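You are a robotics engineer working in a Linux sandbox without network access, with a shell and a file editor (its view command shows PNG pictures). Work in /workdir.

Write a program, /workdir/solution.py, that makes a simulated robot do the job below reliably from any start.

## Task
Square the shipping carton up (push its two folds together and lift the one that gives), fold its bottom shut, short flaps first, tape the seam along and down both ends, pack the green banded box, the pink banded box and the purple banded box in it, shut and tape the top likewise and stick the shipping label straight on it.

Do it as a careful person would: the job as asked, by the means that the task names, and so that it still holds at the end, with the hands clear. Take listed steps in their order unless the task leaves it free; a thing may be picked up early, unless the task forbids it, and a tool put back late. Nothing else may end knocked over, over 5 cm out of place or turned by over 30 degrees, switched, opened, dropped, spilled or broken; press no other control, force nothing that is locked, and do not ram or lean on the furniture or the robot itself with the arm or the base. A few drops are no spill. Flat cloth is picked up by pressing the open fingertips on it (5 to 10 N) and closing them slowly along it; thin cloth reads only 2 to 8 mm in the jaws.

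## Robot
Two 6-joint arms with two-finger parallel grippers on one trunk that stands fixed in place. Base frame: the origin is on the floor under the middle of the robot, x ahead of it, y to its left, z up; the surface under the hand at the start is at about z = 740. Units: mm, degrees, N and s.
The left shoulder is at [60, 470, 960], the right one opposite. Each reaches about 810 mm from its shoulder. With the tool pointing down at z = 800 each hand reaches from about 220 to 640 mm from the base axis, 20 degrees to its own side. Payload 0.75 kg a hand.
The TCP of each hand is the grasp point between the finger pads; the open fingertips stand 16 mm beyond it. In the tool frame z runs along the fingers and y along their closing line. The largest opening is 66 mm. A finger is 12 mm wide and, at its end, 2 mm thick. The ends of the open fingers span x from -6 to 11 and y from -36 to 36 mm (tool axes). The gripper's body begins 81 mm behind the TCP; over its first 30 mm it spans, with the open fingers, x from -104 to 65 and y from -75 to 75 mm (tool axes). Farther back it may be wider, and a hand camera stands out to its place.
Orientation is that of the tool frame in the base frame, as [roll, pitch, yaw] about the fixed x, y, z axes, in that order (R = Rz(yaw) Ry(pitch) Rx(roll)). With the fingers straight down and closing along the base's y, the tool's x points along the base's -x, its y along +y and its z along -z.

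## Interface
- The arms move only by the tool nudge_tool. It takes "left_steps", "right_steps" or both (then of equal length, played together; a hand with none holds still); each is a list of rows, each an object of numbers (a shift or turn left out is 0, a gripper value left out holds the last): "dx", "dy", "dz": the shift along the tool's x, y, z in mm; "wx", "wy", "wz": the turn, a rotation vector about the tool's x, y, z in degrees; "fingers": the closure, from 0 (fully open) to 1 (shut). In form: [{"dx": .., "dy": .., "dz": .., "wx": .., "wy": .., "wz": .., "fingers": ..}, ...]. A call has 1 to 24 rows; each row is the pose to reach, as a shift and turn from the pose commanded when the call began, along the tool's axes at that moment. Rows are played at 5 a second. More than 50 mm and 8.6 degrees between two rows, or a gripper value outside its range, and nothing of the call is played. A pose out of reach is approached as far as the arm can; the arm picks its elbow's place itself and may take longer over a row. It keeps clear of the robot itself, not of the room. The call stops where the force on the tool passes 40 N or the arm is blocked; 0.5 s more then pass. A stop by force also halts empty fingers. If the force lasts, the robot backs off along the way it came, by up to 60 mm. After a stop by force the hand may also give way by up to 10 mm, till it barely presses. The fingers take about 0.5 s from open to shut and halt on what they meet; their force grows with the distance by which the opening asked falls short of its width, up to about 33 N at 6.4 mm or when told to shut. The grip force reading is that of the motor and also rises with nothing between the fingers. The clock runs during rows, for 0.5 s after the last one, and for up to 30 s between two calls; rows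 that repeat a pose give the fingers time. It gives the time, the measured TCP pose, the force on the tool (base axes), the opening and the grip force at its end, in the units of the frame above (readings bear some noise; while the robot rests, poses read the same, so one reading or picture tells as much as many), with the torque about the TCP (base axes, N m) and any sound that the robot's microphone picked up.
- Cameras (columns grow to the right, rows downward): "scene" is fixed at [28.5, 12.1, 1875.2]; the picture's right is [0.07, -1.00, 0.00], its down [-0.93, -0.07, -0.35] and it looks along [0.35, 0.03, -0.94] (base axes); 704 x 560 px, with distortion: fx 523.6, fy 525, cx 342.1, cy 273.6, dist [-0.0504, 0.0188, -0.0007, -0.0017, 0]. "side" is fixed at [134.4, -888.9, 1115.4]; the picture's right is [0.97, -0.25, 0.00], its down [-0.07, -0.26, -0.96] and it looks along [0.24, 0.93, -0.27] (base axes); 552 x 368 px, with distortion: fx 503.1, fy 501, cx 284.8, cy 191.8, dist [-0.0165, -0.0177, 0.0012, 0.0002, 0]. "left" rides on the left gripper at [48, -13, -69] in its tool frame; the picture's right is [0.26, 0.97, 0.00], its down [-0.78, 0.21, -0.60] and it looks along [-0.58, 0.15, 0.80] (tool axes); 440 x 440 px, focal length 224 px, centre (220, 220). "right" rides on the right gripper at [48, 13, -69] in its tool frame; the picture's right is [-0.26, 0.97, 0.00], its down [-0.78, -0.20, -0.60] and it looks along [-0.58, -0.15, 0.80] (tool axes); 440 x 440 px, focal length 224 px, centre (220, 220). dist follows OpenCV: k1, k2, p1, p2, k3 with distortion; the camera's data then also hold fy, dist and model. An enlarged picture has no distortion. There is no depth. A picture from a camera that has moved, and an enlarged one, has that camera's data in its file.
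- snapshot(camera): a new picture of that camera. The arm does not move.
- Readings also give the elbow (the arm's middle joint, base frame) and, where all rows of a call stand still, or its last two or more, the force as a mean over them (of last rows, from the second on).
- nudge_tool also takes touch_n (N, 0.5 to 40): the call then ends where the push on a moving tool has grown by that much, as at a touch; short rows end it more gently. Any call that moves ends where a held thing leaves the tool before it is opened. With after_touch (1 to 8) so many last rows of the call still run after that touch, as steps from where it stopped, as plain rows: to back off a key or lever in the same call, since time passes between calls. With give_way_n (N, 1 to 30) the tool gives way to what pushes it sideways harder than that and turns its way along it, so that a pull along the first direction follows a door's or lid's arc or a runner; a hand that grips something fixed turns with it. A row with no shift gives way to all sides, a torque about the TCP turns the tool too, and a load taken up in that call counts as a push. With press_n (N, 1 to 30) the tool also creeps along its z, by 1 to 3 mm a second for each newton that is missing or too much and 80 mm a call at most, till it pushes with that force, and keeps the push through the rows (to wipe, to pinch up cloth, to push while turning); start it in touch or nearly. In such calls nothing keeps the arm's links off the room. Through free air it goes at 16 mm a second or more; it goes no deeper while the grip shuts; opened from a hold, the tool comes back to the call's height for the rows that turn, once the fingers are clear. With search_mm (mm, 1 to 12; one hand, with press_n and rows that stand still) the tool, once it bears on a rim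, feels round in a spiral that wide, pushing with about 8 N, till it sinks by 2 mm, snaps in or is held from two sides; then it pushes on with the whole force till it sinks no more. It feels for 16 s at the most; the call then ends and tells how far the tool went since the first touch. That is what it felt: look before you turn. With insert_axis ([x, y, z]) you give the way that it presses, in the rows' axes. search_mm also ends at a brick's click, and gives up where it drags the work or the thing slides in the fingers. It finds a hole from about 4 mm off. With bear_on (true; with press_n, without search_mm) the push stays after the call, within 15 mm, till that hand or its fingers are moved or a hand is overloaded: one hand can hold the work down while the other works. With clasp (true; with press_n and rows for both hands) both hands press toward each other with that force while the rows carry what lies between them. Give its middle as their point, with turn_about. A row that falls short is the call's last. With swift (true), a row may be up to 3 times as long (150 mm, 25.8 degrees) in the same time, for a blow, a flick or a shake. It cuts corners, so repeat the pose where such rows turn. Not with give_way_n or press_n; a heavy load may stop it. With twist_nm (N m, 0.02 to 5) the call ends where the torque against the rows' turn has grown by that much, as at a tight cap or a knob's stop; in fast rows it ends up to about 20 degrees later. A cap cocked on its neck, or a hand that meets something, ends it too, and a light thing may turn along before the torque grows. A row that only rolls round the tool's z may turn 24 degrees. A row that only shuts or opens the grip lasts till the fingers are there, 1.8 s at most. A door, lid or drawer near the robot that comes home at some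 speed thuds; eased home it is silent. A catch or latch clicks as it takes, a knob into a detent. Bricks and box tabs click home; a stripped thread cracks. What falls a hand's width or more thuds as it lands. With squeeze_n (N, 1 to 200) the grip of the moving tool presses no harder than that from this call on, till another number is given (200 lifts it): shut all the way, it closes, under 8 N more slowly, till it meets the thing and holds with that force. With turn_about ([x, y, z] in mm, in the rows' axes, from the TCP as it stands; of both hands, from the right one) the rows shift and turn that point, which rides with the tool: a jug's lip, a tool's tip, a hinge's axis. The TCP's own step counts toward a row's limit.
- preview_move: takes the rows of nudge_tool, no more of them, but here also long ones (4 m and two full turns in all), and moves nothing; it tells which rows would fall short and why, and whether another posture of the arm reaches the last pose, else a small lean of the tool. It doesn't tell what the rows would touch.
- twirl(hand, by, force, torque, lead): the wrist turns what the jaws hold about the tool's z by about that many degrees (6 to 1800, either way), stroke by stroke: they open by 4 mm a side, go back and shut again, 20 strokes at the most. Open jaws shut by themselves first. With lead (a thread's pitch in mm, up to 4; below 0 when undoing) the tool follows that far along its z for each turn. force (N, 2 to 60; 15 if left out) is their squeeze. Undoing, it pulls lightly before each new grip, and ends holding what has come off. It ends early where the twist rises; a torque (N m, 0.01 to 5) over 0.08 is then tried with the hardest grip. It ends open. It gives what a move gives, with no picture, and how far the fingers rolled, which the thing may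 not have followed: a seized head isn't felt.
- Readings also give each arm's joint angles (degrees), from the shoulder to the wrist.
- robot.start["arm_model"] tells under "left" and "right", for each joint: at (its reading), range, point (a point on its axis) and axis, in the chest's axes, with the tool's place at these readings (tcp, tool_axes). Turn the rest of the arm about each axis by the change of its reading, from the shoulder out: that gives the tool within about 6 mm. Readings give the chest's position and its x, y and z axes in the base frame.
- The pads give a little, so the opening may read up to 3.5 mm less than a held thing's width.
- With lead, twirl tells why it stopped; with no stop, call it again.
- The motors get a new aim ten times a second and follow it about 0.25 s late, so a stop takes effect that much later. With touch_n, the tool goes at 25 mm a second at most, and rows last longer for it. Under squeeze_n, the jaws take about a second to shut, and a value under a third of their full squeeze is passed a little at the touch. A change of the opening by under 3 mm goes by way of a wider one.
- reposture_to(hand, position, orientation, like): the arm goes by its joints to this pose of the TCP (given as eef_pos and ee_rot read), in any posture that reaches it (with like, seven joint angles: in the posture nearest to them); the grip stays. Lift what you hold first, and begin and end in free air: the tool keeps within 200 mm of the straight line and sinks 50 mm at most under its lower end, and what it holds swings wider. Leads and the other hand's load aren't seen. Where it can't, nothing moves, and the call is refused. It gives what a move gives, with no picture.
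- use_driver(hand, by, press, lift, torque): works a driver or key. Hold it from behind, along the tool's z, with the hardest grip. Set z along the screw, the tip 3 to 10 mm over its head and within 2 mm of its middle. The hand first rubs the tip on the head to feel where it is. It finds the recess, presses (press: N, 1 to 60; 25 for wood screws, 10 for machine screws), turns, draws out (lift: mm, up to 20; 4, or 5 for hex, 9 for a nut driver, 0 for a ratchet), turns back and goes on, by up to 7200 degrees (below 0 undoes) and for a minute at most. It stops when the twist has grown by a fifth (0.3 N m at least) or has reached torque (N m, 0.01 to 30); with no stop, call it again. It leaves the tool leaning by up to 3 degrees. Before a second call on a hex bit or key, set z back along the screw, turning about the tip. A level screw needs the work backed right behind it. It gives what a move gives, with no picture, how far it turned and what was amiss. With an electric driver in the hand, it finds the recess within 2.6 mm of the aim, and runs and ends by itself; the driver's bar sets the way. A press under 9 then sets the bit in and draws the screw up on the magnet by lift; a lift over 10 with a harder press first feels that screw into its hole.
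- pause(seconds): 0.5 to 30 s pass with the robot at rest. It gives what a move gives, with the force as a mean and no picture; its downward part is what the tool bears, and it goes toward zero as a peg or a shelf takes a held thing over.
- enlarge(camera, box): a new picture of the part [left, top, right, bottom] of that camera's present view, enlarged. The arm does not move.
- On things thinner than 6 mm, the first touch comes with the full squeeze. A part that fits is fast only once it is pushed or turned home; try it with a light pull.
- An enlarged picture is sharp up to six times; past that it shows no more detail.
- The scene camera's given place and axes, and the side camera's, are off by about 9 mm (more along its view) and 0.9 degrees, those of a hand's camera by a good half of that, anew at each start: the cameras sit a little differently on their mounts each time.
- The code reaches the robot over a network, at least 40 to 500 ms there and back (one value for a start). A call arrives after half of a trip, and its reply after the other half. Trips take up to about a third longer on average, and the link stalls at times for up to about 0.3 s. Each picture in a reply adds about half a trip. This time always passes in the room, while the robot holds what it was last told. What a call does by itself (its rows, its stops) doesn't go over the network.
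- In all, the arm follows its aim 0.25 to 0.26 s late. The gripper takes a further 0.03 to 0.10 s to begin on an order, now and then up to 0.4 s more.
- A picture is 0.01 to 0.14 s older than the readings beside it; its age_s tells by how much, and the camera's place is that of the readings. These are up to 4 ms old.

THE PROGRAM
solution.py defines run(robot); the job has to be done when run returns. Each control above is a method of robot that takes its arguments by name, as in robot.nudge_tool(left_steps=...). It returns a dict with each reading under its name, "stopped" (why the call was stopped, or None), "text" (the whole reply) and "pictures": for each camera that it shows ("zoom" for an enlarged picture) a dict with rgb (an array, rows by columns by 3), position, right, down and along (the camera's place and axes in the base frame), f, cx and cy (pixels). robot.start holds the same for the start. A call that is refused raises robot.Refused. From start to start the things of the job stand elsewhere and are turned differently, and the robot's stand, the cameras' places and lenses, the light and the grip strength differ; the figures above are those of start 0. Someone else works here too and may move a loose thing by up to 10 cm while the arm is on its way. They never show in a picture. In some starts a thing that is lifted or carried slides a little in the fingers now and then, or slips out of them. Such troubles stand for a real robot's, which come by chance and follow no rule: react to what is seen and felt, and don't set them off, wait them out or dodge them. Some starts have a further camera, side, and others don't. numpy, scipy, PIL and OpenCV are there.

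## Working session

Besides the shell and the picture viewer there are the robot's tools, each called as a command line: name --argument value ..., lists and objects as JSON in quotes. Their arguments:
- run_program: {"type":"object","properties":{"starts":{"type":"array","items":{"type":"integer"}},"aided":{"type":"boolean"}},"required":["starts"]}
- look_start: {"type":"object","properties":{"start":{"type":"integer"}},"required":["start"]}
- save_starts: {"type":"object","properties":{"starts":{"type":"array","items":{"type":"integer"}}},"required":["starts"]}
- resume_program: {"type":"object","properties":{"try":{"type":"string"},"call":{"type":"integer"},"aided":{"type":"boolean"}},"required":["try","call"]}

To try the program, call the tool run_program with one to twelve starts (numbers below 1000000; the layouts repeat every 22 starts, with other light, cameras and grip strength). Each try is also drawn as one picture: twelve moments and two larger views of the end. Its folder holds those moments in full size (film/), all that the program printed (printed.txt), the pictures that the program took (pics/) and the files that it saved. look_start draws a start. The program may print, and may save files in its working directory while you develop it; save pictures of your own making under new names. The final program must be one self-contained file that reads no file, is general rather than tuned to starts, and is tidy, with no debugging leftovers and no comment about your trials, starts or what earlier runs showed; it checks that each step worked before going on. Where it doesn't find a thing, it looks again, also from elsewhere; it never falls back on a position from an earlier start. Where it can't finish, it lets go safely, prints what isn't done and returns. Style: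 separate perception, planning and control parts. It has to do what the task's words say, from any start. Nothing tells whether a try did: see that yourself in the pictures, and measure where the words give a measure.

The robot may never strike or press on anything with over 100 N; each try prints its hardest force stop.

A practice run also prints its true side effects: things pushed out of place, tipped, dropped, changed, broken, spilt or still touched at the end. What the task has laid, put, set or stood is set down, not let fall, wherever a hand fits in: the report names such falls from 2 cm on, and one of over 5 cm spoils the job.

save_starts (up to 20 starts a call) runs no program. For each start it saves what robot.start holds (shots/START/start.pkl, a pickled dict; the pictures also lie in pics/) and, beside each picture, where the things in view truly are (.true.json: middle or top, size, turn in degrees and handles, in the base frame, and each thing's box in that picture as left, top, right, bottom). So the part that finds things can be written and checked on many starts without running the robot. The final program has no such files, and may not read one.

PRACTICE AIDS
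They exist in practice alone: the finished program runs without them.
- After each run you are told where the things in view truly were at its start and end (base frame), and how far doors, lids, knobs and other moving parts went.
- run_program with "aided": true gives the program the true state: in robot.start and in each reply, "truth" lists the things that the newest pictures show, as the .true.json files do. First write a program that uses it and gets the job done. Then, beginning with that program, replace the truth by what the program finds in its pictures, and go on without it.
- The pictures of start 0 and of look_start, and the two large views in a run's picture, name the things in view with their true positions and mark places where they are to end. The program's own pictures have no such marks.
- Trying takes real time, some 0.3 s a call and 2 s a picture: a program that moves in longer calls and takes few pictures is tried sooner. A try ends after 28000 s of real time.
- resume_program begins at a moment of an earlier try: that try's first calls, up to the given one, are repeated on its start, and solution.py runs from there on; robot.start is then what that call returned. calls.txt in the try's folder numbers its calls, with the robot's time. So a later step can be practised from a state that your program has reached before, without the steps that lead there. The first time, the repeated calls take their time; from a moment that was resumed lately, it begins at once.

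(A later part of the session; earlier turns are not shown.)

```bash
cd /workdir && cat src/e_motion.py src/f_job.py exp/dbg.py exp/collect.py off.py tr.py lg.sh pv.sh; cat tmp/t5.py
```

```text
# ---------------------------------------------------------------------------
# Control: moving the arms
# ---------------------------------------------------------------------------
STIFFNESS = vec(68.0, 265.0, 260.0, 40.0, 60.0, 10.4)     # N m a radian, from the waist to the wrist


class Arm:
    """One arm: where it is told to be, where it is, and what its joints' offsets and friction are."""

    def __init__(self, name, reply):
        self.name = name
        self.base = Pose()                                          # how the arm's foot stands off its stated place
        self.offset = np.zeros(6)                                   # true angles less read angles
        self.drag = np.c_[np.zeros(6), [0.15, 0.55, 0.45, 0.25, 0.3, 0.25]]   # droop and friction band
        self.drag_cov = np.tile(np.diag([0.3, 0.03]), (6, 1, 1))
        self.way = np.zeros(6)
        self.load, self.load_at = 0.0, np.zeros(3)                  # weight held (N), and where (tool frame)
        self.read(reply)
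        self.resync()

    def read(self, reply):
        rpy = reply[self.name + "_ee_rot"]
        self.reading = Pose(reply[self.name + "_eef_pos"], rot_z(rpy[2]) @ rot_y(rpy[1]) @ rot_x(rpy[0]))
        angles = np.delete(np.array(reply[self.name + "_joint angles"], float), 2)
        finer = inverse(self.name, self.reading, angles)
        self.angles = finer if finer is not None and np.abs(finer - angles).max() < 0.5 else angles
        self.force = np.array(reply[self.name + "_ft_force"], float)
        self.width = reply[self.name + "_gripper_width"]

    def resync(self):
        self.command, self.command_angles = self.reading, self.angles
        self.aim, self.goal_angles = Stop(self.pose), self.angles + self.offset

    def correct(self, base, offset):
        self.base, self.offset, self.goal_angles = base, offset, self.goal_angles + offset - self.offset
        self.aim = Stop(self.forward(self.goal_angles))

    def forward(self, angles):
        return self.base @ forward(self.name, angles)

    def inverse(self, pose, near=None):
        return inverse(self.name, self.base.inverse() @ pose, near)

    def margin(self, pose):
        """How far (degrees) the joints stay within their ranges at a pose."""
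        angles = self.inverse(pose)
        return joint_margin(None if angles is None else angles - self.offset)

    @property
    def goal(self):
        return self.aim.pose

    @property
    def pose(self):
        return self.forward(self.angles + self.offset)

    @property
    def tip(self):
        return self.pose @ vec(0, 0, TIP)

    def commands(self, stops, free):
        """For each stop the (goal angles, way, command angles) that make up for offsets, friction and give."""
        out, way = [], self.way.copy()
        last = self.angles + self.offset if free else self.goal_angles
        near = self.goal_angles
        for stop in stops:
            pose = stop.pose
            near = self.inverse(pose, near)
            if joint_margin(None if near is None else near - self.offset) < 1.0:
                raise Trouble("the %s arm cannot reach %s" % (self.name, np.round(pose.p)))
            moves = np.abs(near - last) > 0.06
            way = np.where(moves, np.sign(near - last), way)
            last = np.where(moves, near, last)
            torque = (stop.push @ jacobian(self.name, near, pose @ stop.at)
                      + self.load * Z @ jacobian(self.name, near, pose @ self.load_at))
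            give = np.degrees(torque / 1000 / STIFFNESS)
            out.append((near, way, near - self.offset - self.drag[:, 0] + way * self.drag[:, 1] + give))
        return out

    def learn(self, before):
        """After a move through free air, refine the droop and friction of the joints that moved."""
        error = self.angles - self.command_angles
        for j in np.flatnonzero((np.abs(self.angles - before) > 0.15) & (np.abs(error) < 2.5)):
            H = vec(1, -self.way[j])
            P = self.drag_cov[j] + np.diag([0.02, 0.0005])
            gain = P @ H / (H @ P @ H + 0.03)
            self.drag[j] += gain * (error[j] - H @ self.drag[j])
            self.drag_cov[j] = P - np.outer(gain, H @ P)
        self.drag[:, 1] = np.clip(self.drag[:, 1], 0.0, 1.0)


class Motion:
    """Plays paths of true poses. A waypoint is a Pose or a Stop."""

    ROWS = 24

    def __init__(self, robot):
        self.robot = robot
        self.reply = robot.start
        self.arms = {h: Arm(h, robot.start) for h in HANDS}
        self.left, self.right = self.arms["left"], self.arms["right"]

    def take(self, reply):
        self.reply = reply
        for arm in self.arms.values():
            arm.read(reply)
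        return reply

    def spread(self, paths, step, turn):
        """Cut the waypoints of one or both hands into rows that are played together."""
        rows = {h: [] for h in paths}
        at = {h: self.arms[h].aim for h in paths}
        for points in zip(*paths.values()):
            points = {h: w if isinstance(w, Stop) else Stop(w) for h, w in zip(paths, points)}
            gaps = np.array([at[h].pose.gap(w.pose) + (np.linalg.norm(w.push - at[h].push),) for h, w in points.items()])
            n = max(1, int(np.ceil((gaps / (step, turn, 2.0)).max() - 1e-6)))
            for h, stop in points.items():
                rows[h] += [at[h].toward(stop, (k + 1) / n) for k in range(n)]
                at[h] = stop
        return rows

    def move(self, left=None, right=None, step=30.0, turn=6.0, free=True, **options):
        """Follow the waypoints; `free` tells that nothing is touched. False where the robot stopped early."""
        paths = {h: w if isinstance(w, list) else [w] for h, w in zip(HANDS, (left, right)) if w is not None}
        rows = self.spread(paths, step, turn)
        for h in rows:
            self.arms[h].commands(rows[h], free)
        count = len(next(iter(rows.values())))
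        for first in range(0, count, self.ROWS):
            if not self.play({h: r[first:first + self.ROWS] for h, r in rows.items()}, free, options):
                return False
        return True

    def play(self, rows, free, options):
        plans, steps = {}, {}
        for h, hand_rows in rows.items():
            arm = self.arms[h]
            plans[h] = arm.commands(hand_rows, free)
            steps[h + "_steps"], previous = [], arm.command
            for (_, _, angles), stop in zip(plans[h], hand_rows):
                target = forward(h, angles)
                excess = max(np.array(previous.gap(target)) / (49.0, 8.4))
                previous = previous.toward(target, 1 / excess) if excess > 1 else target
                change = arm.command.inverse() @ previous
                row = dict(zip(("dx", "dy", "dz", "wx", "wy", "wz"), map(float, np.r_[change.p, to_rotvec(change.R)])))
                if stop.fingers is not None:
                    row["fingers"] = float(stop.fingers)
                steps[h + "_steps"].append(row)
            plans[h] = plans[h][-1] + (previous, arm.angles)
        reply = self.take(self.robot.nudge_tool(**steps, **options))
        halted = bool(reply["stopped"])
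        for h, (goal_angles, way, angles, command, before) in plans.items():
            arm = self.arms[h]
            arm.aim, arm.goal_angles, arm.way = rows[h][-1], goal_angles, way
            arm.command, arm.command_angles = command, angles
            if halted or h + " hand out of reach" in reply["text"]:
                arm.resync()
            elif free:
                arm.learn(before)
        return not halted

    def sweep(self, hand, pose, count=8, flipped=False):
        """Waypoints on which the joints go evenly to a pose, with the wrist bent its usual way or the other."""
        arm = self.arms[hand]
        start, end = arm.goal_angles, arm.inverse(pose)
        if end is None:
            raise Trouble("the %s arm cannot reach %s" % (hand, np.round(pose.p)))
        if flipped:
            end = wrap(flip_wrist(end))
        return [arm.forward(start + (end - start) * (k + 1) / count) for k in range(count)]

    def settle(self, hands, within=1.2, tries=3):
        """In free air, correct the hands till their tips are that close to where they were sent."""
        for _ in range(tries):
            off = {h: [self.arms[h].goal] * 2 for h in hands
                   if np.linalg.norm(self.arms[h].goal @ vec(0, 0, TIP) - self.arms[h].tip) > within}
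            if not off:
                return
            self.move(**off)

    def grip(self, hand, closure, rows=3, **options):
        """Move only the fingers."""
        self.take(self.robot.nudge_tool(**{hand + "_steps": [{"fingers": float(closure)}] * rows}, **options))
        if self.reply["stopped"]:
            self.arms[hand].resync()
        return self.arms[hand].width


    def travel(self, fingers=None, **poses):
        """Take one or both hands through free air to these poses, by their joints."""
        self.move(**{h: [Stop(p, fingers) for p in self.sweep(h, pose)] for h, pose in poses.items()}, step=45, turn=8)


class Eyes:
    """Takes pictures and places their cameras truly."""

    def __init__(self, motion):
        self.motion = motion
        pictures = motion.robot.start["pictures"]
        self.whole = View(pictures["scene"], camera_pose(pictures["scene"]))
        self.scene_error = np.zeros(6)
        self.mounts = {h: motion.arms[h].reading.inverse() @ camera_pose(pictures[h]) for h in HANDS}

    def arm_solids(self, hand):
        arm = self.motion.arms[hand]
        elbow, wrist, R = arm_points(hand, arm.angles + arm.offset)
        joints = (SHOULDER[hand], elbow, wrist, wrist + 90 * R[:, 2])
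        knuckle = np.vstack([np.eye(3) * 55, np.eye(3) * -55, block(*[(-32, 32)] * 3)])
        return placed(arm.pose, hand_solids(arm.width)) + [np.vstack([a + knuckle, b + knuckle])
                                                           for a, b in zip(joints, joints[1:])]

    def scene(self, point, radius):
        """The scene camera's enlarged view of what lies within `radius` of a point."""
        middle = self.whole.project(np.array(point, float))
        half = radius * self.whole.focal / self.whole.depth(np.array(point, float))
        size = self.whole.hidden.shape[::-1]
        box = np.r_[np.clip(middle - half, 0, size), np.clip(middle + half, 0, size)]
        picture = self.motion.robot.enlarge(camera="scene", box=[int(v) for v in box])["pictures"]["zoom"]
        view = View(picture, nudged(camera_pose(picture), self.scene_error))
        view.hide(self.arm_solids("left") + self.arm_solids("right"), 4)
        return view

    def hand(self, hand):
        arm = self.motion.arms[hand]
        view = View(self.motion.robot.snapshot(camera=hand)["pictures"][hand], arm.pose @ self.mounts[hand])
        view.hide(placed(arm.pose, hand_solids(arm.width)[:2]), 8)
        return view


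# ---------------------------------------------------------------------------
# Control: the steps of the job
# ---------------------------------------------------------------------------
class Job:
    def __init__(self, robot):
        self.motion = Motion(robot)
        self.eyes = Eyes(self.motion)
        self.left, self.right = self.motion.left, self.motion.right
        self.flat = None

    def calibrate(self):
        motion, eyes = self.motion, self.eyes
        motion.travel(0, **REST)
        scene = eyes.scene((400, 40, TABLE), 380)
        seen = locate(scene, flat_carton, (410, 40, 90), (30, 30, 5), 150, 48)
        scene = eyes.scene((*seen.numbers[:2], TABLE), 280)
        middle, shots = vec(*seen.numbers[:2], TABLE + 30), []
        for hand in HANDS:
            for *angles, distance in CALIBRATION_VIEWS[hand]:
                pose = looking_at(middle, aim(*angles), eyes.mounts[hand], distance)
                if motion.arms[hand].margin(pose) > 5:
                    motion.travel(**{hand: pose})
                    shots.append(HandShot(hand, eyes.hand(hand), motion.arms[hand].angles, eyes.mounts[hand]))
            motion.travel(**{hand: REST[hand]})
        self.flat, eyes.scene_error, errors, fitting = calibrate(scene, shots, seen.numbers)
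        for hand, (base, offset, mount) in errors.items():
            motion.arms[hand].correct(base, offset)
            eyes.mounts[hand] = nudged(eyes.mounts[hand], mount)
        log('>> cal', self.flat, '%.2f'%fitting, *[(h[0],e[0]@SHOULDER[h]-SHOULDER[h],e[1]) for h,e in errors.items()])

# ---- debugging aids (never in the final program)
import pickle, json, time, base64, io
np.set_printoptions(precision=1, suppress=True, linewidth=250)
_L = []
def log(*a):
    if not _L: _L.append(open('log.txt', 'w', buffering=1))
    print(*a, file=_L[0])
class Spy:
    def __init__(s, robot):
        s.r = robot; s.start = robot.start; s.Refused = robot.Refused; s.T = {}; s.fresh = set(); s.n = 0; s.pic=None
        s.cams = dict(robot.start.get('pictures', {})); s.note(robot.start)
    def note(s, r):
        if r.get('pictures'): s.fresh=set()
        for x in r.get('truth') or []:
            n = x['name'].replace('shipping ', '').replace('carton ', ''); s.T[n] = x; s.fresh.add(n)
        for k, c in r.get('pictures', {}).items(): s.cams[k] = s.pic = c
        return r
    def __getattr__(s, k):
        f = getattr(s.r, k)
        def g(**kw):
            s.n += 1
            return s.note(f(**kw))
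        return g
_play = Motion.play
def play(self, rows, free, options):
    want = {h: rows[h][-1].pose for h in rows}
    ok = _play(self, rows, free, options)
    for h in rows:
        a = self.arms[h]; t = want[h] @ vec(0, 0, TIP)
        log('  #%d t%.0f %s tip' % (self.robot.n, self.reply['time'], h[0]), *t.round().astype(int), 'err', *(a.tip - t).round(1), 'r%.1f' % a.pose.gap(want[h])[1], 'F', *a.force.round().astype(int), 'w%.1f' % a.width, 'q', *a.angles.round().astype(int))
    extra = [l[:170] for l in self.reply['text'].split('\n') if not l.startswith(('time', 'left_', 'right_', 'chest', 'right joints', 'left joints', 'truth', 'stops so far'))]
    if extra: log('     !!' if ok and 'heard' in extra[0] else '>>   !! #%d'%self.robot.n, extra)
    return ok
Motion.play = play
def true_box(T):
    th=[v['now'] if 'back' not in k else 180-v['now'] for k,v in T.items() if k.endswith('wall')]; th=np.mean(th) if th else 90
    u=vec(-cos(th),sin(th),0); A=vec(120,0,0)-82.5*u; B=A-[240,0,0]
    W={'front':((A+B)/2,-Y),'back':((A+B)/2+165*u,Y),'left':(A+82.5*u,vec(sin(th),cos(th),0)),'right':(B+82.5*u,-vec(sin(th),cos(th),0))}
    a,b=[],[]
    for w,(c,n) in W.items():
        k='carton' if w=='front' else w+' wall'
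        if k in T: a.append(c+1.75*n); b.append(T[k]['centre'])
        for e,s in (('top',1),('bottom',-1)):
            k='%s %s flap'%(w,e)
            if k in T:
                f=T[k]['now']; h=64.5 if w in('front','back') else 60.7
                a.append(c+s*h*Z+42*(s*Z*cos(f)-n*sin(f))+1.75*n); b.append(T[k]['centre'])
    if len(a)<4: return None,th
    a,b=np.array(a),np.array(b); R=Rotation.align_vectors(b-b.mean(0),a-a.mean(0))[0].as_matrix(); return Pose(b.mean(0)-R@a.mean(0),R),th
def tell(r):
    T={k:r.T[k] for k in r.fresh}; K,th=true_box(T); o=[]
    if K is not None: o+=[K.p,'az %.1f'%heading(K.R[:,0]),'up',(K.R[:,2]*100).round().astype(int),'th %.0f'%th,' '.join('%s=%.0f'%(k[:2]+k.split()[1][0].upper(),v['now']) for k,v in sorted(T.items(),key=lambda kv:kv[0].split()[1:2]+[kv[0]]) if 'flap' in k and abs(v['now'])>2)]
    return o
def _keep(f):
    def g(self,*a):
        v=f(self,*a); r=self.motion.robot; p=dict(r.pic); p['rgb']=cv2.imencode('.png',p['rgb'])[1]
        pickle.dump(dict(stage=NOW[0],kind=f.__name__,args=a,pic=p,cam=(v.camera.p,v.camera.R),hidden=cv2.imencode('.png',v.hidden)[1],T={k:r.T[k] for k in r.fresh},
            arms={h:(x.angles,x.offset,x.width,x.pose.p,x.pose.R) for h,x in self.motion.arms.items()},mounts={h:(x.p,x.R) for h,x in self.mounts.items()}),open('view_%03d.pkl'%r.n,'wb'))
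        if f.__name__=='scene' and r.fresh: log('>>     #%d true'%r.n,*tell(r))
        return v
    return g
Eyes.scene=_keep(Eyes.scene); Eyes.hand=_keep(Eyes.hand); NOW=['']
class Pk(pickle.Pickler):
    def persistent_id(s,o):
        if isinstance(o,Spy): return ('spy',0)
        if isinstance(o,View): return ('View',dict(o.__dict__,logs=None,hidden=o.hidden.shape))
        if not isinstance(o,type) and type(o).__name__ in globals() and globals()[type(o).__name__] is type(o) and type(o) is not Rotation: return (type(o).__name__,o.__dict__)
def dumps(o):
    b=io.BytesIO(); Pk(b).dump(o); return base64.b64encode(b.getvalue()).decode()
class Unp(pickle.Unpickler):
    def persistent_load(s,i):
        o=object.__new__(globals()[i[0]]); o.__dict__.update(i[1])
        if i[0]=='View': o.hidden=np.zeros(o.hidden,np.uint8)
        return o
def restore(r):
    name,n,arms,eyes,rest=Unp(io.BytesIO(base64.b64decode(RESUME))).load(); r.n=n
    job=object.__new__(Job); m=job.motion=Motion(r); job.left,job.right=m.left,m.right; job.eyes=object.__new__(Eyes); job.eyes.motion=m
    job.eyes.__dict__.update(eyes); job.__dict__.update(rest)
    for h in HANDS: m.arms[h].__dict__.update(arms[h])
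    return job,name
def run(robot):
    r=Spy(robot); todo=STAGES.split()
    if RESUME: job,name=restore(r); todo=todo[todo.index(name)+1:]
    else: job=Job(r)
    for f in todo:
        log('>> ====',f,'#%d'%r.n,'t%.0f'%job.motion.reply['time']); NOW[0]=f
        try: getattr(Job,f.rstrip('23'),globals().get(f))(job)
        except Trouble as e: log('>> TROUBLE',e); print('TROUBLE in',f,e); break
        open('ck_%s.txt'%f,'w').write('%d %s'%(r.n,dumps((f,r.n,{h:a.__dict__ for h,a in job.motion.arms.items()},{k:v for k,v in job.eyes.__dict__.items() if k!='motion'},{k:v for k,v in job.__dict__.items() if k not in('motion','eyes','left','right')}))))
def collect(job):
    m,eyes=job.motion,job.eyes; r=m.robot
    m.travel(0,**TUCKED); eyes.scene((490,440,800),300); T=dict(r.T); eyes.scene((420,-320,780),260); T.update(r.T)
    m.travel(0,**REST)
    for k in ('green','pink','purple'):
        b=T[k+' banded box']; radial=heading(b['centre'][:2]-SHOULDER['left'][:2]); B=level(*b['centre'][:2],746,radial+wrap(b['yaw']-radial,180))
        g=B@Pose([14,0,104],aim(0,74))
        for d in ((0,0,70),):
            try: m.travel(left=g.shifted(d)); eyes.hand('left')
            except Trouble as e: log('>>',e)
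    m.travel(left=REST['left'])
    g=T['red tape gun']; G=level(*g['centre'][:2],0,g['yaw']); g=G@Pose([-50,-17.5,771],aim(0,58,180))
    m.travel(right=g.shifted([0,0,170])); eyes.hand('right'); m.move(right=g.shifted([0,0,80])); eyes.hand('right'); m.move(right=g.shifted([0,0,170]))
    l=T['label']; L=level(*l['centre'][:2],821,l['yaw']+90)
    m.travel(right=L@tip_at([-20,0,90],aim(0,70,90))); eyes.hand('right')
    m.travel(right=REST['right'])
STAGES='calibrate collect'
# offline access to the views saved by runs
import glob,os,sys
os.chdir('/workdir')
exec(''.join(open(f).read() for f in sorted(glob.glob('/workdir/src/[a-y]_*.py')))+open('/workdir/exp/dbg.py').read())
log=print
def load(f):
    d=pickle.load(open(f,'rb')); d['pic']['rgb']=cv2.imdecode(d['pic']['rgb'],1); v=View(d['pic'],Pose(*d['cam'])); v.hidden=cv2.imdecode(d['hidden'],0); d['view']=v; d['name']=f.split('/')[-2][:3]+'_'+f.split('/')[-2][9:]+'#'+f[-7:-4]; return d
def views(pat,stage=None,kind=None):
    D=[load(f) for f in sorted(glob.glob('runs/%s/view_*.pkl'%pat))]
    return [d for d in D if (not stage or d['stage'] in stage.split()) and (not kind or d['kind']==kind)]
def draw(d,solids=None,h=360,text=''):
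    v=d['view']; im=d['pic']['rgb'][...,::-1].copy(); im[v.hidden>0]=im[v.hidden>0]//2+np.uint8([60,0,0]); s=h/im.shape[0]; im=cv2.resize(im,None,fx=s,fy=s,interpolation=cv2.INTER_AREA if s<1 else cv2.INTER_CUBIC)
    if solids:
        o=Outline(v,solids)
        for u in v.project(o.points(np.vstack(solids))): cv2.circle(im,tuple((((u+.5)*s-.5)*8).clip(-1e5,1e5).round().astype(int).tolist()),7,(0,255,255),-1,16,3)
    cv2.putText(im,d['name']+' '+text,(3,14),0,.45,(255,255,0)); return im
def show(ims,cols):
    from mont import mont
    cv2.imwrite('tmp/v.png',mont(ims,cols))
def shots_of(pat):
    D=views(pat,'calibrate'); sc=[d for d in D if d['kind']=='scene'][-1]; H=[d for d in D if d['kind']=='hand']
    return sc,H,[HandShot(d['args'][0],d['view'],d['arms'][d['args'][0]][0],Pose(*d['mounts'][d['args'][0]])) for d in H]
import json,pickle
def truth(s):
    T={}
    for c in ['scene','side','left','right']:
        try:
            for t in json.load(open(f'/workdir/shots/{s}/pics/000_{c}.true.json'))['things']: T[t['name']]=t
        except Exception as e: pass
    return T
def start(s): return pickle.load(open(f'/workdir/shots/{s}/start.pkl','rb'))
#!/bin/bash
# show log of the last run from the first line that matches $1
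f=$(ls -d /workdir/runs/* | tail -1)/log.txt
sed -n "/${1:->>}/,\$p" $f | sed 's/ q .*//; s/ w6[56]\..//' | cut -c1-${2:-150}
#!/bin/bash
# pv.sh cols height 'sed range' [glob] : montage of the last run's pictures
cd /workdir; rm -f tmp/v.png; R=$(ls -d runs/* | tail -1)/pics; python3 mm.py $1 $2 $(ls $R/${4:-*zoom}.png | sed -n "$3")
exec(open('/workdir/off.py').read()); sys.path.insert(0,'/workdir'); from tr import *
def layout(s):
    T=truth(s); boxes=[vec(*T[c+' banded box']['centre'][:2],T[c+' banded box']['yaw']) for c in BAND_TONES]; l=T['shipping label']; L=level(*l['centre'][:2],0,l['yaw']+90)
    return boxes,vec(*(L@vec(1,145,0))[:2],l['yaw']+95),vec(*l['centre'][:2],l['yaw']+90)
if __name__=='__main__':
  for s in range(22):
    O=obstacles(*layout(s)); t=time.time(); p=squaring_place(O); plan=Squaring(p); hand=skin(hand_solids(0))
    stops=plan.at_folds(plan.HEIGHTS,out=12)+plan.opened(35,0)+plan.opened(60,0)+plan.opened(85,0)
    print(s,p,[round(min(o.distance(st.pose@hand) for o in O if o.high[2]>746)) for st in stops],round(min(o.distance(skin(flat_carton(p))*[1,1,0]+[0,0,700]) for o in O)),'%.1fs'%(time.time()-t))
```

```bash
cd /workdir && wc -l old/exp/s*.py && cat old/exp/s1.py old/exp/s2.py old/exp/s3.py
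```

```text
   65 old/exp/s1.py
   37 old/exp/s2.py
   59 old/exp/s3.py
   33 old/exp/s4.py
   14 old/exp/s5.py
   96 old/exp/s6.py
   34 old/exp/s7.py
   42 old/exp/s8.py
   44 old/exp/s9.py
  424 total
def need(ok):
    if not ok: raise Trouble('stopped')
def square(r,m,S):
    x=365
    RL=aim(-90,88); RR=aim(90,88)
    m.move(left=Stop(tip_at([x,300,950],RL),0),right=Stop(tip_at([x,-190,950],RR),0))
    m.move(left=tip_at([x,290,800],RL),right=tip_at([x,-187,770],RR))
    m.move(right=tip_at([x,-187,745],RR),step=8)
    m.move(right=tip_at([x,-150,745],RR),step=6)
    m.move(right=tip_at([x,-165,790],RR))
    C=frame(r); r.state()
    def L(v,z,dl,P=0,s=0): return Stop(C@tip_at([0,v+s,z],aim(-90,dl)),push=C.R@vec(0,-P,0))
    def R(v,z,dr,P=0,s=0,up=0): return Stop(C@tip_at([0,v+s,z],aim(90,dr)),push=C.R@vec(0,P,up))
    want=748.7
    for k in range(4):
        m.move(left=L(136,765,90),right=R(-299,765,75))
        zr=want
        for j in range(3):
            m.move(left=L(134,743.5,90),right=R(-296,zr,75),step=5,free=j==0)
            m.move(left=L(126,743.5,90,3),right=R(-287,zr,75,3),step=4,free=False)
            e=m.right.tip[2]-want
            if abs(e)<0.6: break
            zr-=e
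        for z,P,dr in ((0,7,75),(20,9,72),(45,11,66),(70,12,64),(70,15,64),(90,18,64)):
            ok=m.move(left=L(126,743.5,90,P),right=R(126-np.sqrt(413**2-(z+7)**2),zr+z,dr,P,up=0),step=6,turn=3,free=False)
            d=np.linalg.norm(m.left.tip-m.right.tip); log('>>',want,z,P,'d %.1f'%d,m.left.force,m.right.force)
            if d<410 or not ok: break
        th=truth_box(r)[1]
        if th>8: break
        want+=-1.2 if d<400 else 1.2
        m.move(right=R(-287,zr+10*(d<400),75,1),left=L(126,743.5,90,1),step=6,free=False)
        m.move(left=L(136,765,90),right=R(-299,765,75),step=6); C=frame(r)
    need(th>8)
    def both(t,P,s=-110,sr=153,dl=46,dr=60,out=0):
        psi=max(0,t-92); B=vec(-120,744); A=B+240*vec(cos(psi),sin(psi)); w=t-psi
        u=vec(-cos(w),sin(w)); n=vec(sin(w),cos(w))
        l=A+vec(4+out,0)+vec(0,1)*(11*cos(dl)-2.5+out); rr=B+sr*u-(4*n if sr<160 else vec(3,0))-[out,0]
        f=unit(rr-l)*P
        return Stop(C@tip_at([0,l[0]+s,l[1]],aim(-90,dl)),push=C.R@vec(0,*f)),Stop(C@tip_at([0,rr[0]+s,rr[1]],aim(90,dr)),push=-C.R@vec(0,*f))
    def go(ps):
        need(m.move(left=[p[0] for p in ps],right=[p[1] for p in ps],step=10,turn=4,free=False))
    go([both(t,P,np.interp(t,[30,80],[0,-110]),np.interp(t,[60,85],[165,153]),np.interp(t,[25,70],[85,46]),np.interp(t,[30,88],[64,60])) for t,P in ((35,7),(50,5),(60,4),(70,3),(80,3),(90,3))])
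    for hold in (12,10,10):
        go([both(t,3) for t in np.r_[np.arange(90,141,10)]]); truth_box(r)
        r.pause(seconds=hold)
        go([both(t,2*(t>92)) for t in (130,120,110,100,92)]+[both(92,0,out=20)]); K,th=truth_box(r)
        if th>84: break
    need(th>84)
def clamp(K,P,out=0,lift=0,psi=35,pivot=aim(90,45)):
    """K: x along the carton to the left hand, z where the left hand's back is"""
    x=K.R[:,0]
    return (Stop(K@tip_at([124.5+out,0,lift],aim(180,psi)),0,push=-x*P),
            Stop(tip_at(K@vec(-124.5-out,0,0)+Z*lift,pivot),1,push=x*P))
def both(m,ps,**kw):
    need(m.move(left=[p[0] for p in ps],right=[p[1] for p in ps],**kw))
def stand(r,m,S):
    K=upright(truth_box(r)[0])
    both(m,[clamp(K,0,22)]); m.settle(HANDS,2)
    both(m,[clamp(K,0),clamp(K,6)],step=5,free=False); truth_box(r)
    def at(f,up=14): return Pose([*(K.p[:2]+(vec(385,40)-K.p[:2])*f/90),740+86*cos(f)+149*sin(f)+up],rot_z(90)@rot_x(f))
    both(m,[clamp(at(f),6) for f in (0,15,30,45)],step=10,turn=5,free=False); truth_box(r)
    both(m,[clamp(at(f),6) for f in (60,75,90)],step=10,turn=5,free=False); truth_box(r)
    both(m,[clamp(at(90,-2),6),clamp(at(90,-2),0)],step=4,free=False); truth_box(r)
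    both(m,[clamp(at(90,0),0,25)],step=8); truth_box(r)
STAGES=[square,stand]
def on_flap(K,out,f,s,R,P=0,side=0,gap=0,fingers=1):
    """tip on a flap's outer face. out: outward unit vector in K"""
    half,h=(121.75,60.7) if out[0] else (84.25,64.5)
    o=vec(*out,0); n=o*cos(f)+Z*sin(f); p=o*half+Z*h+s*(Z*cos(f)-o*sin(f))+n*(3.75+gap)+side*np.cross(Z,o)
    return Stop(K@tip_at(p,R),fingers,push=-K.R@n*P)
def shorts(r,m,S):
    K,th=truth_box(r); K=upright(K)
    def at(f,P=0,gap=0,s=None):
        s=s or np.interp(f,[30,60,135],[60,50,32]); R=aim(-90,np.interp(f,[30,100],[65,80]))
        return on_flap(K,(1,0),f,s,R,P,-12,gap),on_flap(K,(-1,0),f,s,R,P,12,gap)
    m.move(left=m.left.goal.shifted([0,50,60]),right=m.right.goal.shifted([0,-50,60]))
    both(m,[at(0,0,75),at(0,0,32)]); m.settle(HANDS,2)
    both(m,[at(f,2) for f in range(0,61,15)],step=8,free=False); truth_box(r)
    both(m,[at(f,3) for f in (75,90,105,120,135,151)],step=8,free=False); truth_box(r)
    r.pause(seconds=22); truth_box(r)
    both(m,[at(f,1,s=34) for f in (120,100)]+[at(70,s=50),at(25,0,30)],step=10,free=False); truth_box(r)
def longs(r,m,S):
    K,th=truth_box(r); K=upright(K)
    def at(f,P=0,gap=0,s=62): return on_flap(K,(0,-1),f,s,aim(165,35),P,35,gap),on_flap(K,(0,1),f,s,aim(-35,45),P,-35,gap)
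    l,rr=at(0,0,30); x=K.R[:,0]; y=K.R[:,1]
    both(m,[(Stop(Pose(l.pose.p+x*190+y*100,l.pose.R)),Stop(rr.pose.shifted(-x*210-y*100))),(Stop(l.pose.shifted(x*150)),Stop(rr.pose.shifted(-x*190))),(l,rr)]); m.settle(HANDS,2); truth_box(r)
    for fs in ((0,10,20),(30,45),(60,75,90)):
        both(m,[at(f,3) for f in fs],step=8,free=False); truth_box(r)
    r.pause(seconds=20); truth_box(r)
    both(m,[at(f,1) for f in (80,60)]+[at(45),at(45,0,30)],step=10,free=False); truth_box(r)
STAGES=[square,stand,shorts,longs]
def creep(r,m,S):
    K,th=truth_box(r); K=upright(K)
    def at(f,P=0,gap=0,s=None):
        s=s or np.interp(f,[60,135],[45,32]); R=aim(-90,np.interp(f,[30,100],[65,80]))
        return on_flap(K,(1,0),f,s,R,P,-12,gap),on_flap(K,(-1,0),f,s,R,P,12,gap)
    for top,n in ((135,2),(135,4),(150,1)):
        both(m,[at(f,3) for f in (60,90,105,120,top)],step=8,free=False)
        for k in range(n): r.pause(seconds=30)
        truth_box(r)
        both(m,[at(f,1,s=34) for f in (120,100)]+[at(70,s=45),at(45,0,10)],step=10,free=False); truth_box(r)
    r.pause(seconds=30);truth_box(r)
def shift(r,m,S):
    K,th=truth_box(r); K=upright(K); x=K.R[:,0]; T=Pose([385,0,K.p[2]],rot_z(148))
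    def c(K,P,out=0,lift=0):
        a=heading(K.R[:,0]); x=K.R[:,0]
        return (Stop(tip_at(K@vec(125+out,0,15+lift),aim(np.interp(a,[90,148],[-95,-73]),30)),1,push=-x*P),
                Stop(tip_at(K@vec(-125-out,0,15+lift),aim(np.interp(a,[90,148],[90,115]),30)),1,push=x*P))
    m.move(left=m.left.goal.shifted(x*150+Z*20),right=m.right.goal.shifted(-x*210+Z*20))
    both(m,[c(K,0,50,70),c(K,0,22)]); m.settle(HANDS,2)
    both(m,[c(K,0),c(K,6)],step=5,free=False)
    both(m,[c(K.shifted(Z*10),6)]+[c(K.toward(T,t).shifted(Z*10),6) for t in (.25,.5,.75,1)]+[c(T.shifted(-Z*2),6),c(T.shifted(-Z*2),0)],step=10,turn=4,free=False)
    both(m,[c(T,0,25)],step=8); truth_box(r)
RO=vec(138,-52,775)
def gun_at(K,x,z,lean,y=0):
    xg=-(sin(lean)*X+cos(lean)*Z); R=np.c_[xg,np.cross(Y,xg),Y]
    return K@Pose(vec(x,y,z)-R@RO,R)
def fetch(r,m,S):
    K,th=truth_box(r); K=upright(K); S['K']=K
    r.zoom('scene',[411,-275,775],200); g=r.T['red tape gun']
    G=Pose([*g['centre'][:2],0],rot_z(g['yaw'])); H=Pose([-50,-17.5,771],aim(0,58,180)); g=G@H; S['H']=H; S['g']=g
    m.move(right=m.right.goal.shifted([20,-100,100]))
    m.move(right=[Stop(p,0.3) for p in m.sweep('right',g.shifted([0,0,170]))],turn=8)
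    m.move(right=g.shifted([0,0,60]));m.settle(['right'])
    m.move(right=g,step=10); m.grip('right',1); log('>> w',m.right.width)
    m.right.load,m.right.load_at=2,H.inverse()@vec(-50,-17,775)
    N=vec(148,-52,746); up=lambda p,d,yaw=0: (G@Pose().turned(rot_z(yaw)@rot_y(p),N)).shifted(d)@H
    m.move(right=[up(p,[-p*.8,0,0]) for p in range(10,61,10)],step=12,turn=4,free=False)
    m.right.load,m.right.load_at=4,H.inverse()@vec(20,-10,775)
    m.move(right=[up(68,[-80,10,40]),up(75,[-130,30,110],-35),up(85,[-130,50,170],-80),gun_at(K,-185,60,-10,110)@H],step=15,turn=5)
    hold=lambda z,P=0: Stop(K@tip_at([25,0,z],aim(180,55)),0,push=-Z*P)
    m.move(left=[m.left.goal.shifted(Z*170),hold(160)]); m.settle(['left'])
    m.move(left=[hold(100,3),hold(68,8)],step=8,free=False); truth_box(r)
def tape(r,m,S):
    K,th=truth_box(r); K=upright(K); H=S['H']; RT=H.inverse()@RO
    def P(x,z,l,f=(0,0)): return Stop(gun_at(K,x,z,l)@H,push=K.R@vec(f[0],0,f[1]),at=RT)
    def look(tag,rad=110):
        p=m.right.pose@RT; r.zoom('side',p,rad); g=r.T.get('red tape gun',{})
        log('>>',tag,'roller',K.inverse()@p,'gun',H@(m.right.pose.inverse()@vec(*g.get('centre',[0,0,0])))-[0,0,775],g.get('yaw'),g.get('tilt'),[v for k,v in r.T.items() if 'tape' in k and 'gun' not in k])
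    m.move(right=[P(-165,30,-10),P(-160,11,-15)],step=15); m.settle(['right']); look('before')
    m.move(right=P(-136.5,11,-15,(4,0)),step=4,free=False); look('touch')
    m.move(right=P(-136.5,64,-15,(3,0)),step=5,free=False); look('up')
    m.move(right=[P(-133,74,-12,(2,-1)),P(-123,79.3,-10,(0,-3)),P(-70,79.3,0,(0,-4))],step=5,free=False); look('top'); truth_box(r)
STAGES=[square,stand,shorts,creep,longs,shift,fetch,tape]
def tape2(r,m,S):
    K,th=truth_box(r); K=upright(K); H=S['H']; RT=H.inverse()@RO
    def P(x,z,l,f=(0,0)): return Stop(gun_at(K,x,z,l)@H,push=K.R@vec(f[0],0,f[1]),at=RT)
    def look(tag,rad=110,cam='side'):
        p=m.right.pose@RT; r.zoom(cam,p,rad); g=r.T.get('red tape gun',{})
        log('>>',tag,'roller',K.inverse()@p,'gun',H@(m.right.pose.inverse()@vec(*g.get('centre',[0,0,0])))-[0,0,775],g.get('yaw'),g.get('tilt'),[v for k,v in r.T.items() if 'tape' in k and 'gun' not in k])
    hold=lambda z,P=0: Stop(K@tip_at([30,-58,z],aim(115,40)),1,push=-Z*P)
    m.move(left=[m.left.goal.shifted(Z*40),hold(100)]); m.move(left=hold(69,8),step=6,free=False); truth_box(r)
    m.move(right=P(20,79.3,15,(0,-4)),step=6,free=False); look('mid')
    m.move(right=P(118,79.3,35,(0,-4)),step=6,turn=3,free=False); look('end',160)
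    m.move(right=[P(123,79.3,45,(0,-3)),P(132,75,52,(-2,-2)),P(136.5,64,56,(-3,0))],step=4,turn=3,free=False); look('corner')
    m.move(right=P(136.5,11,56,(-3,0)),step=5,free=False); look('down'); truth_box(r)
    for l in (48,42,36):
        m.move(right=P(136.5+max(0,49-l)*.4,11,l,(-3,0)),step=3,turn=2,free=False); look(l,70)
    m.move(right=P(175,11,45),step=5,free=False); look('off'); truth_box(r)
    m.move(right=[P(190,130,30)]); m.move(left=hold(140)); look('clear',250); r.zoom('scene',K.p,200); truth_box(r)
STAGES=[square,stand,shorts,creep,longs,shift,fetch,tape,tape2]
```

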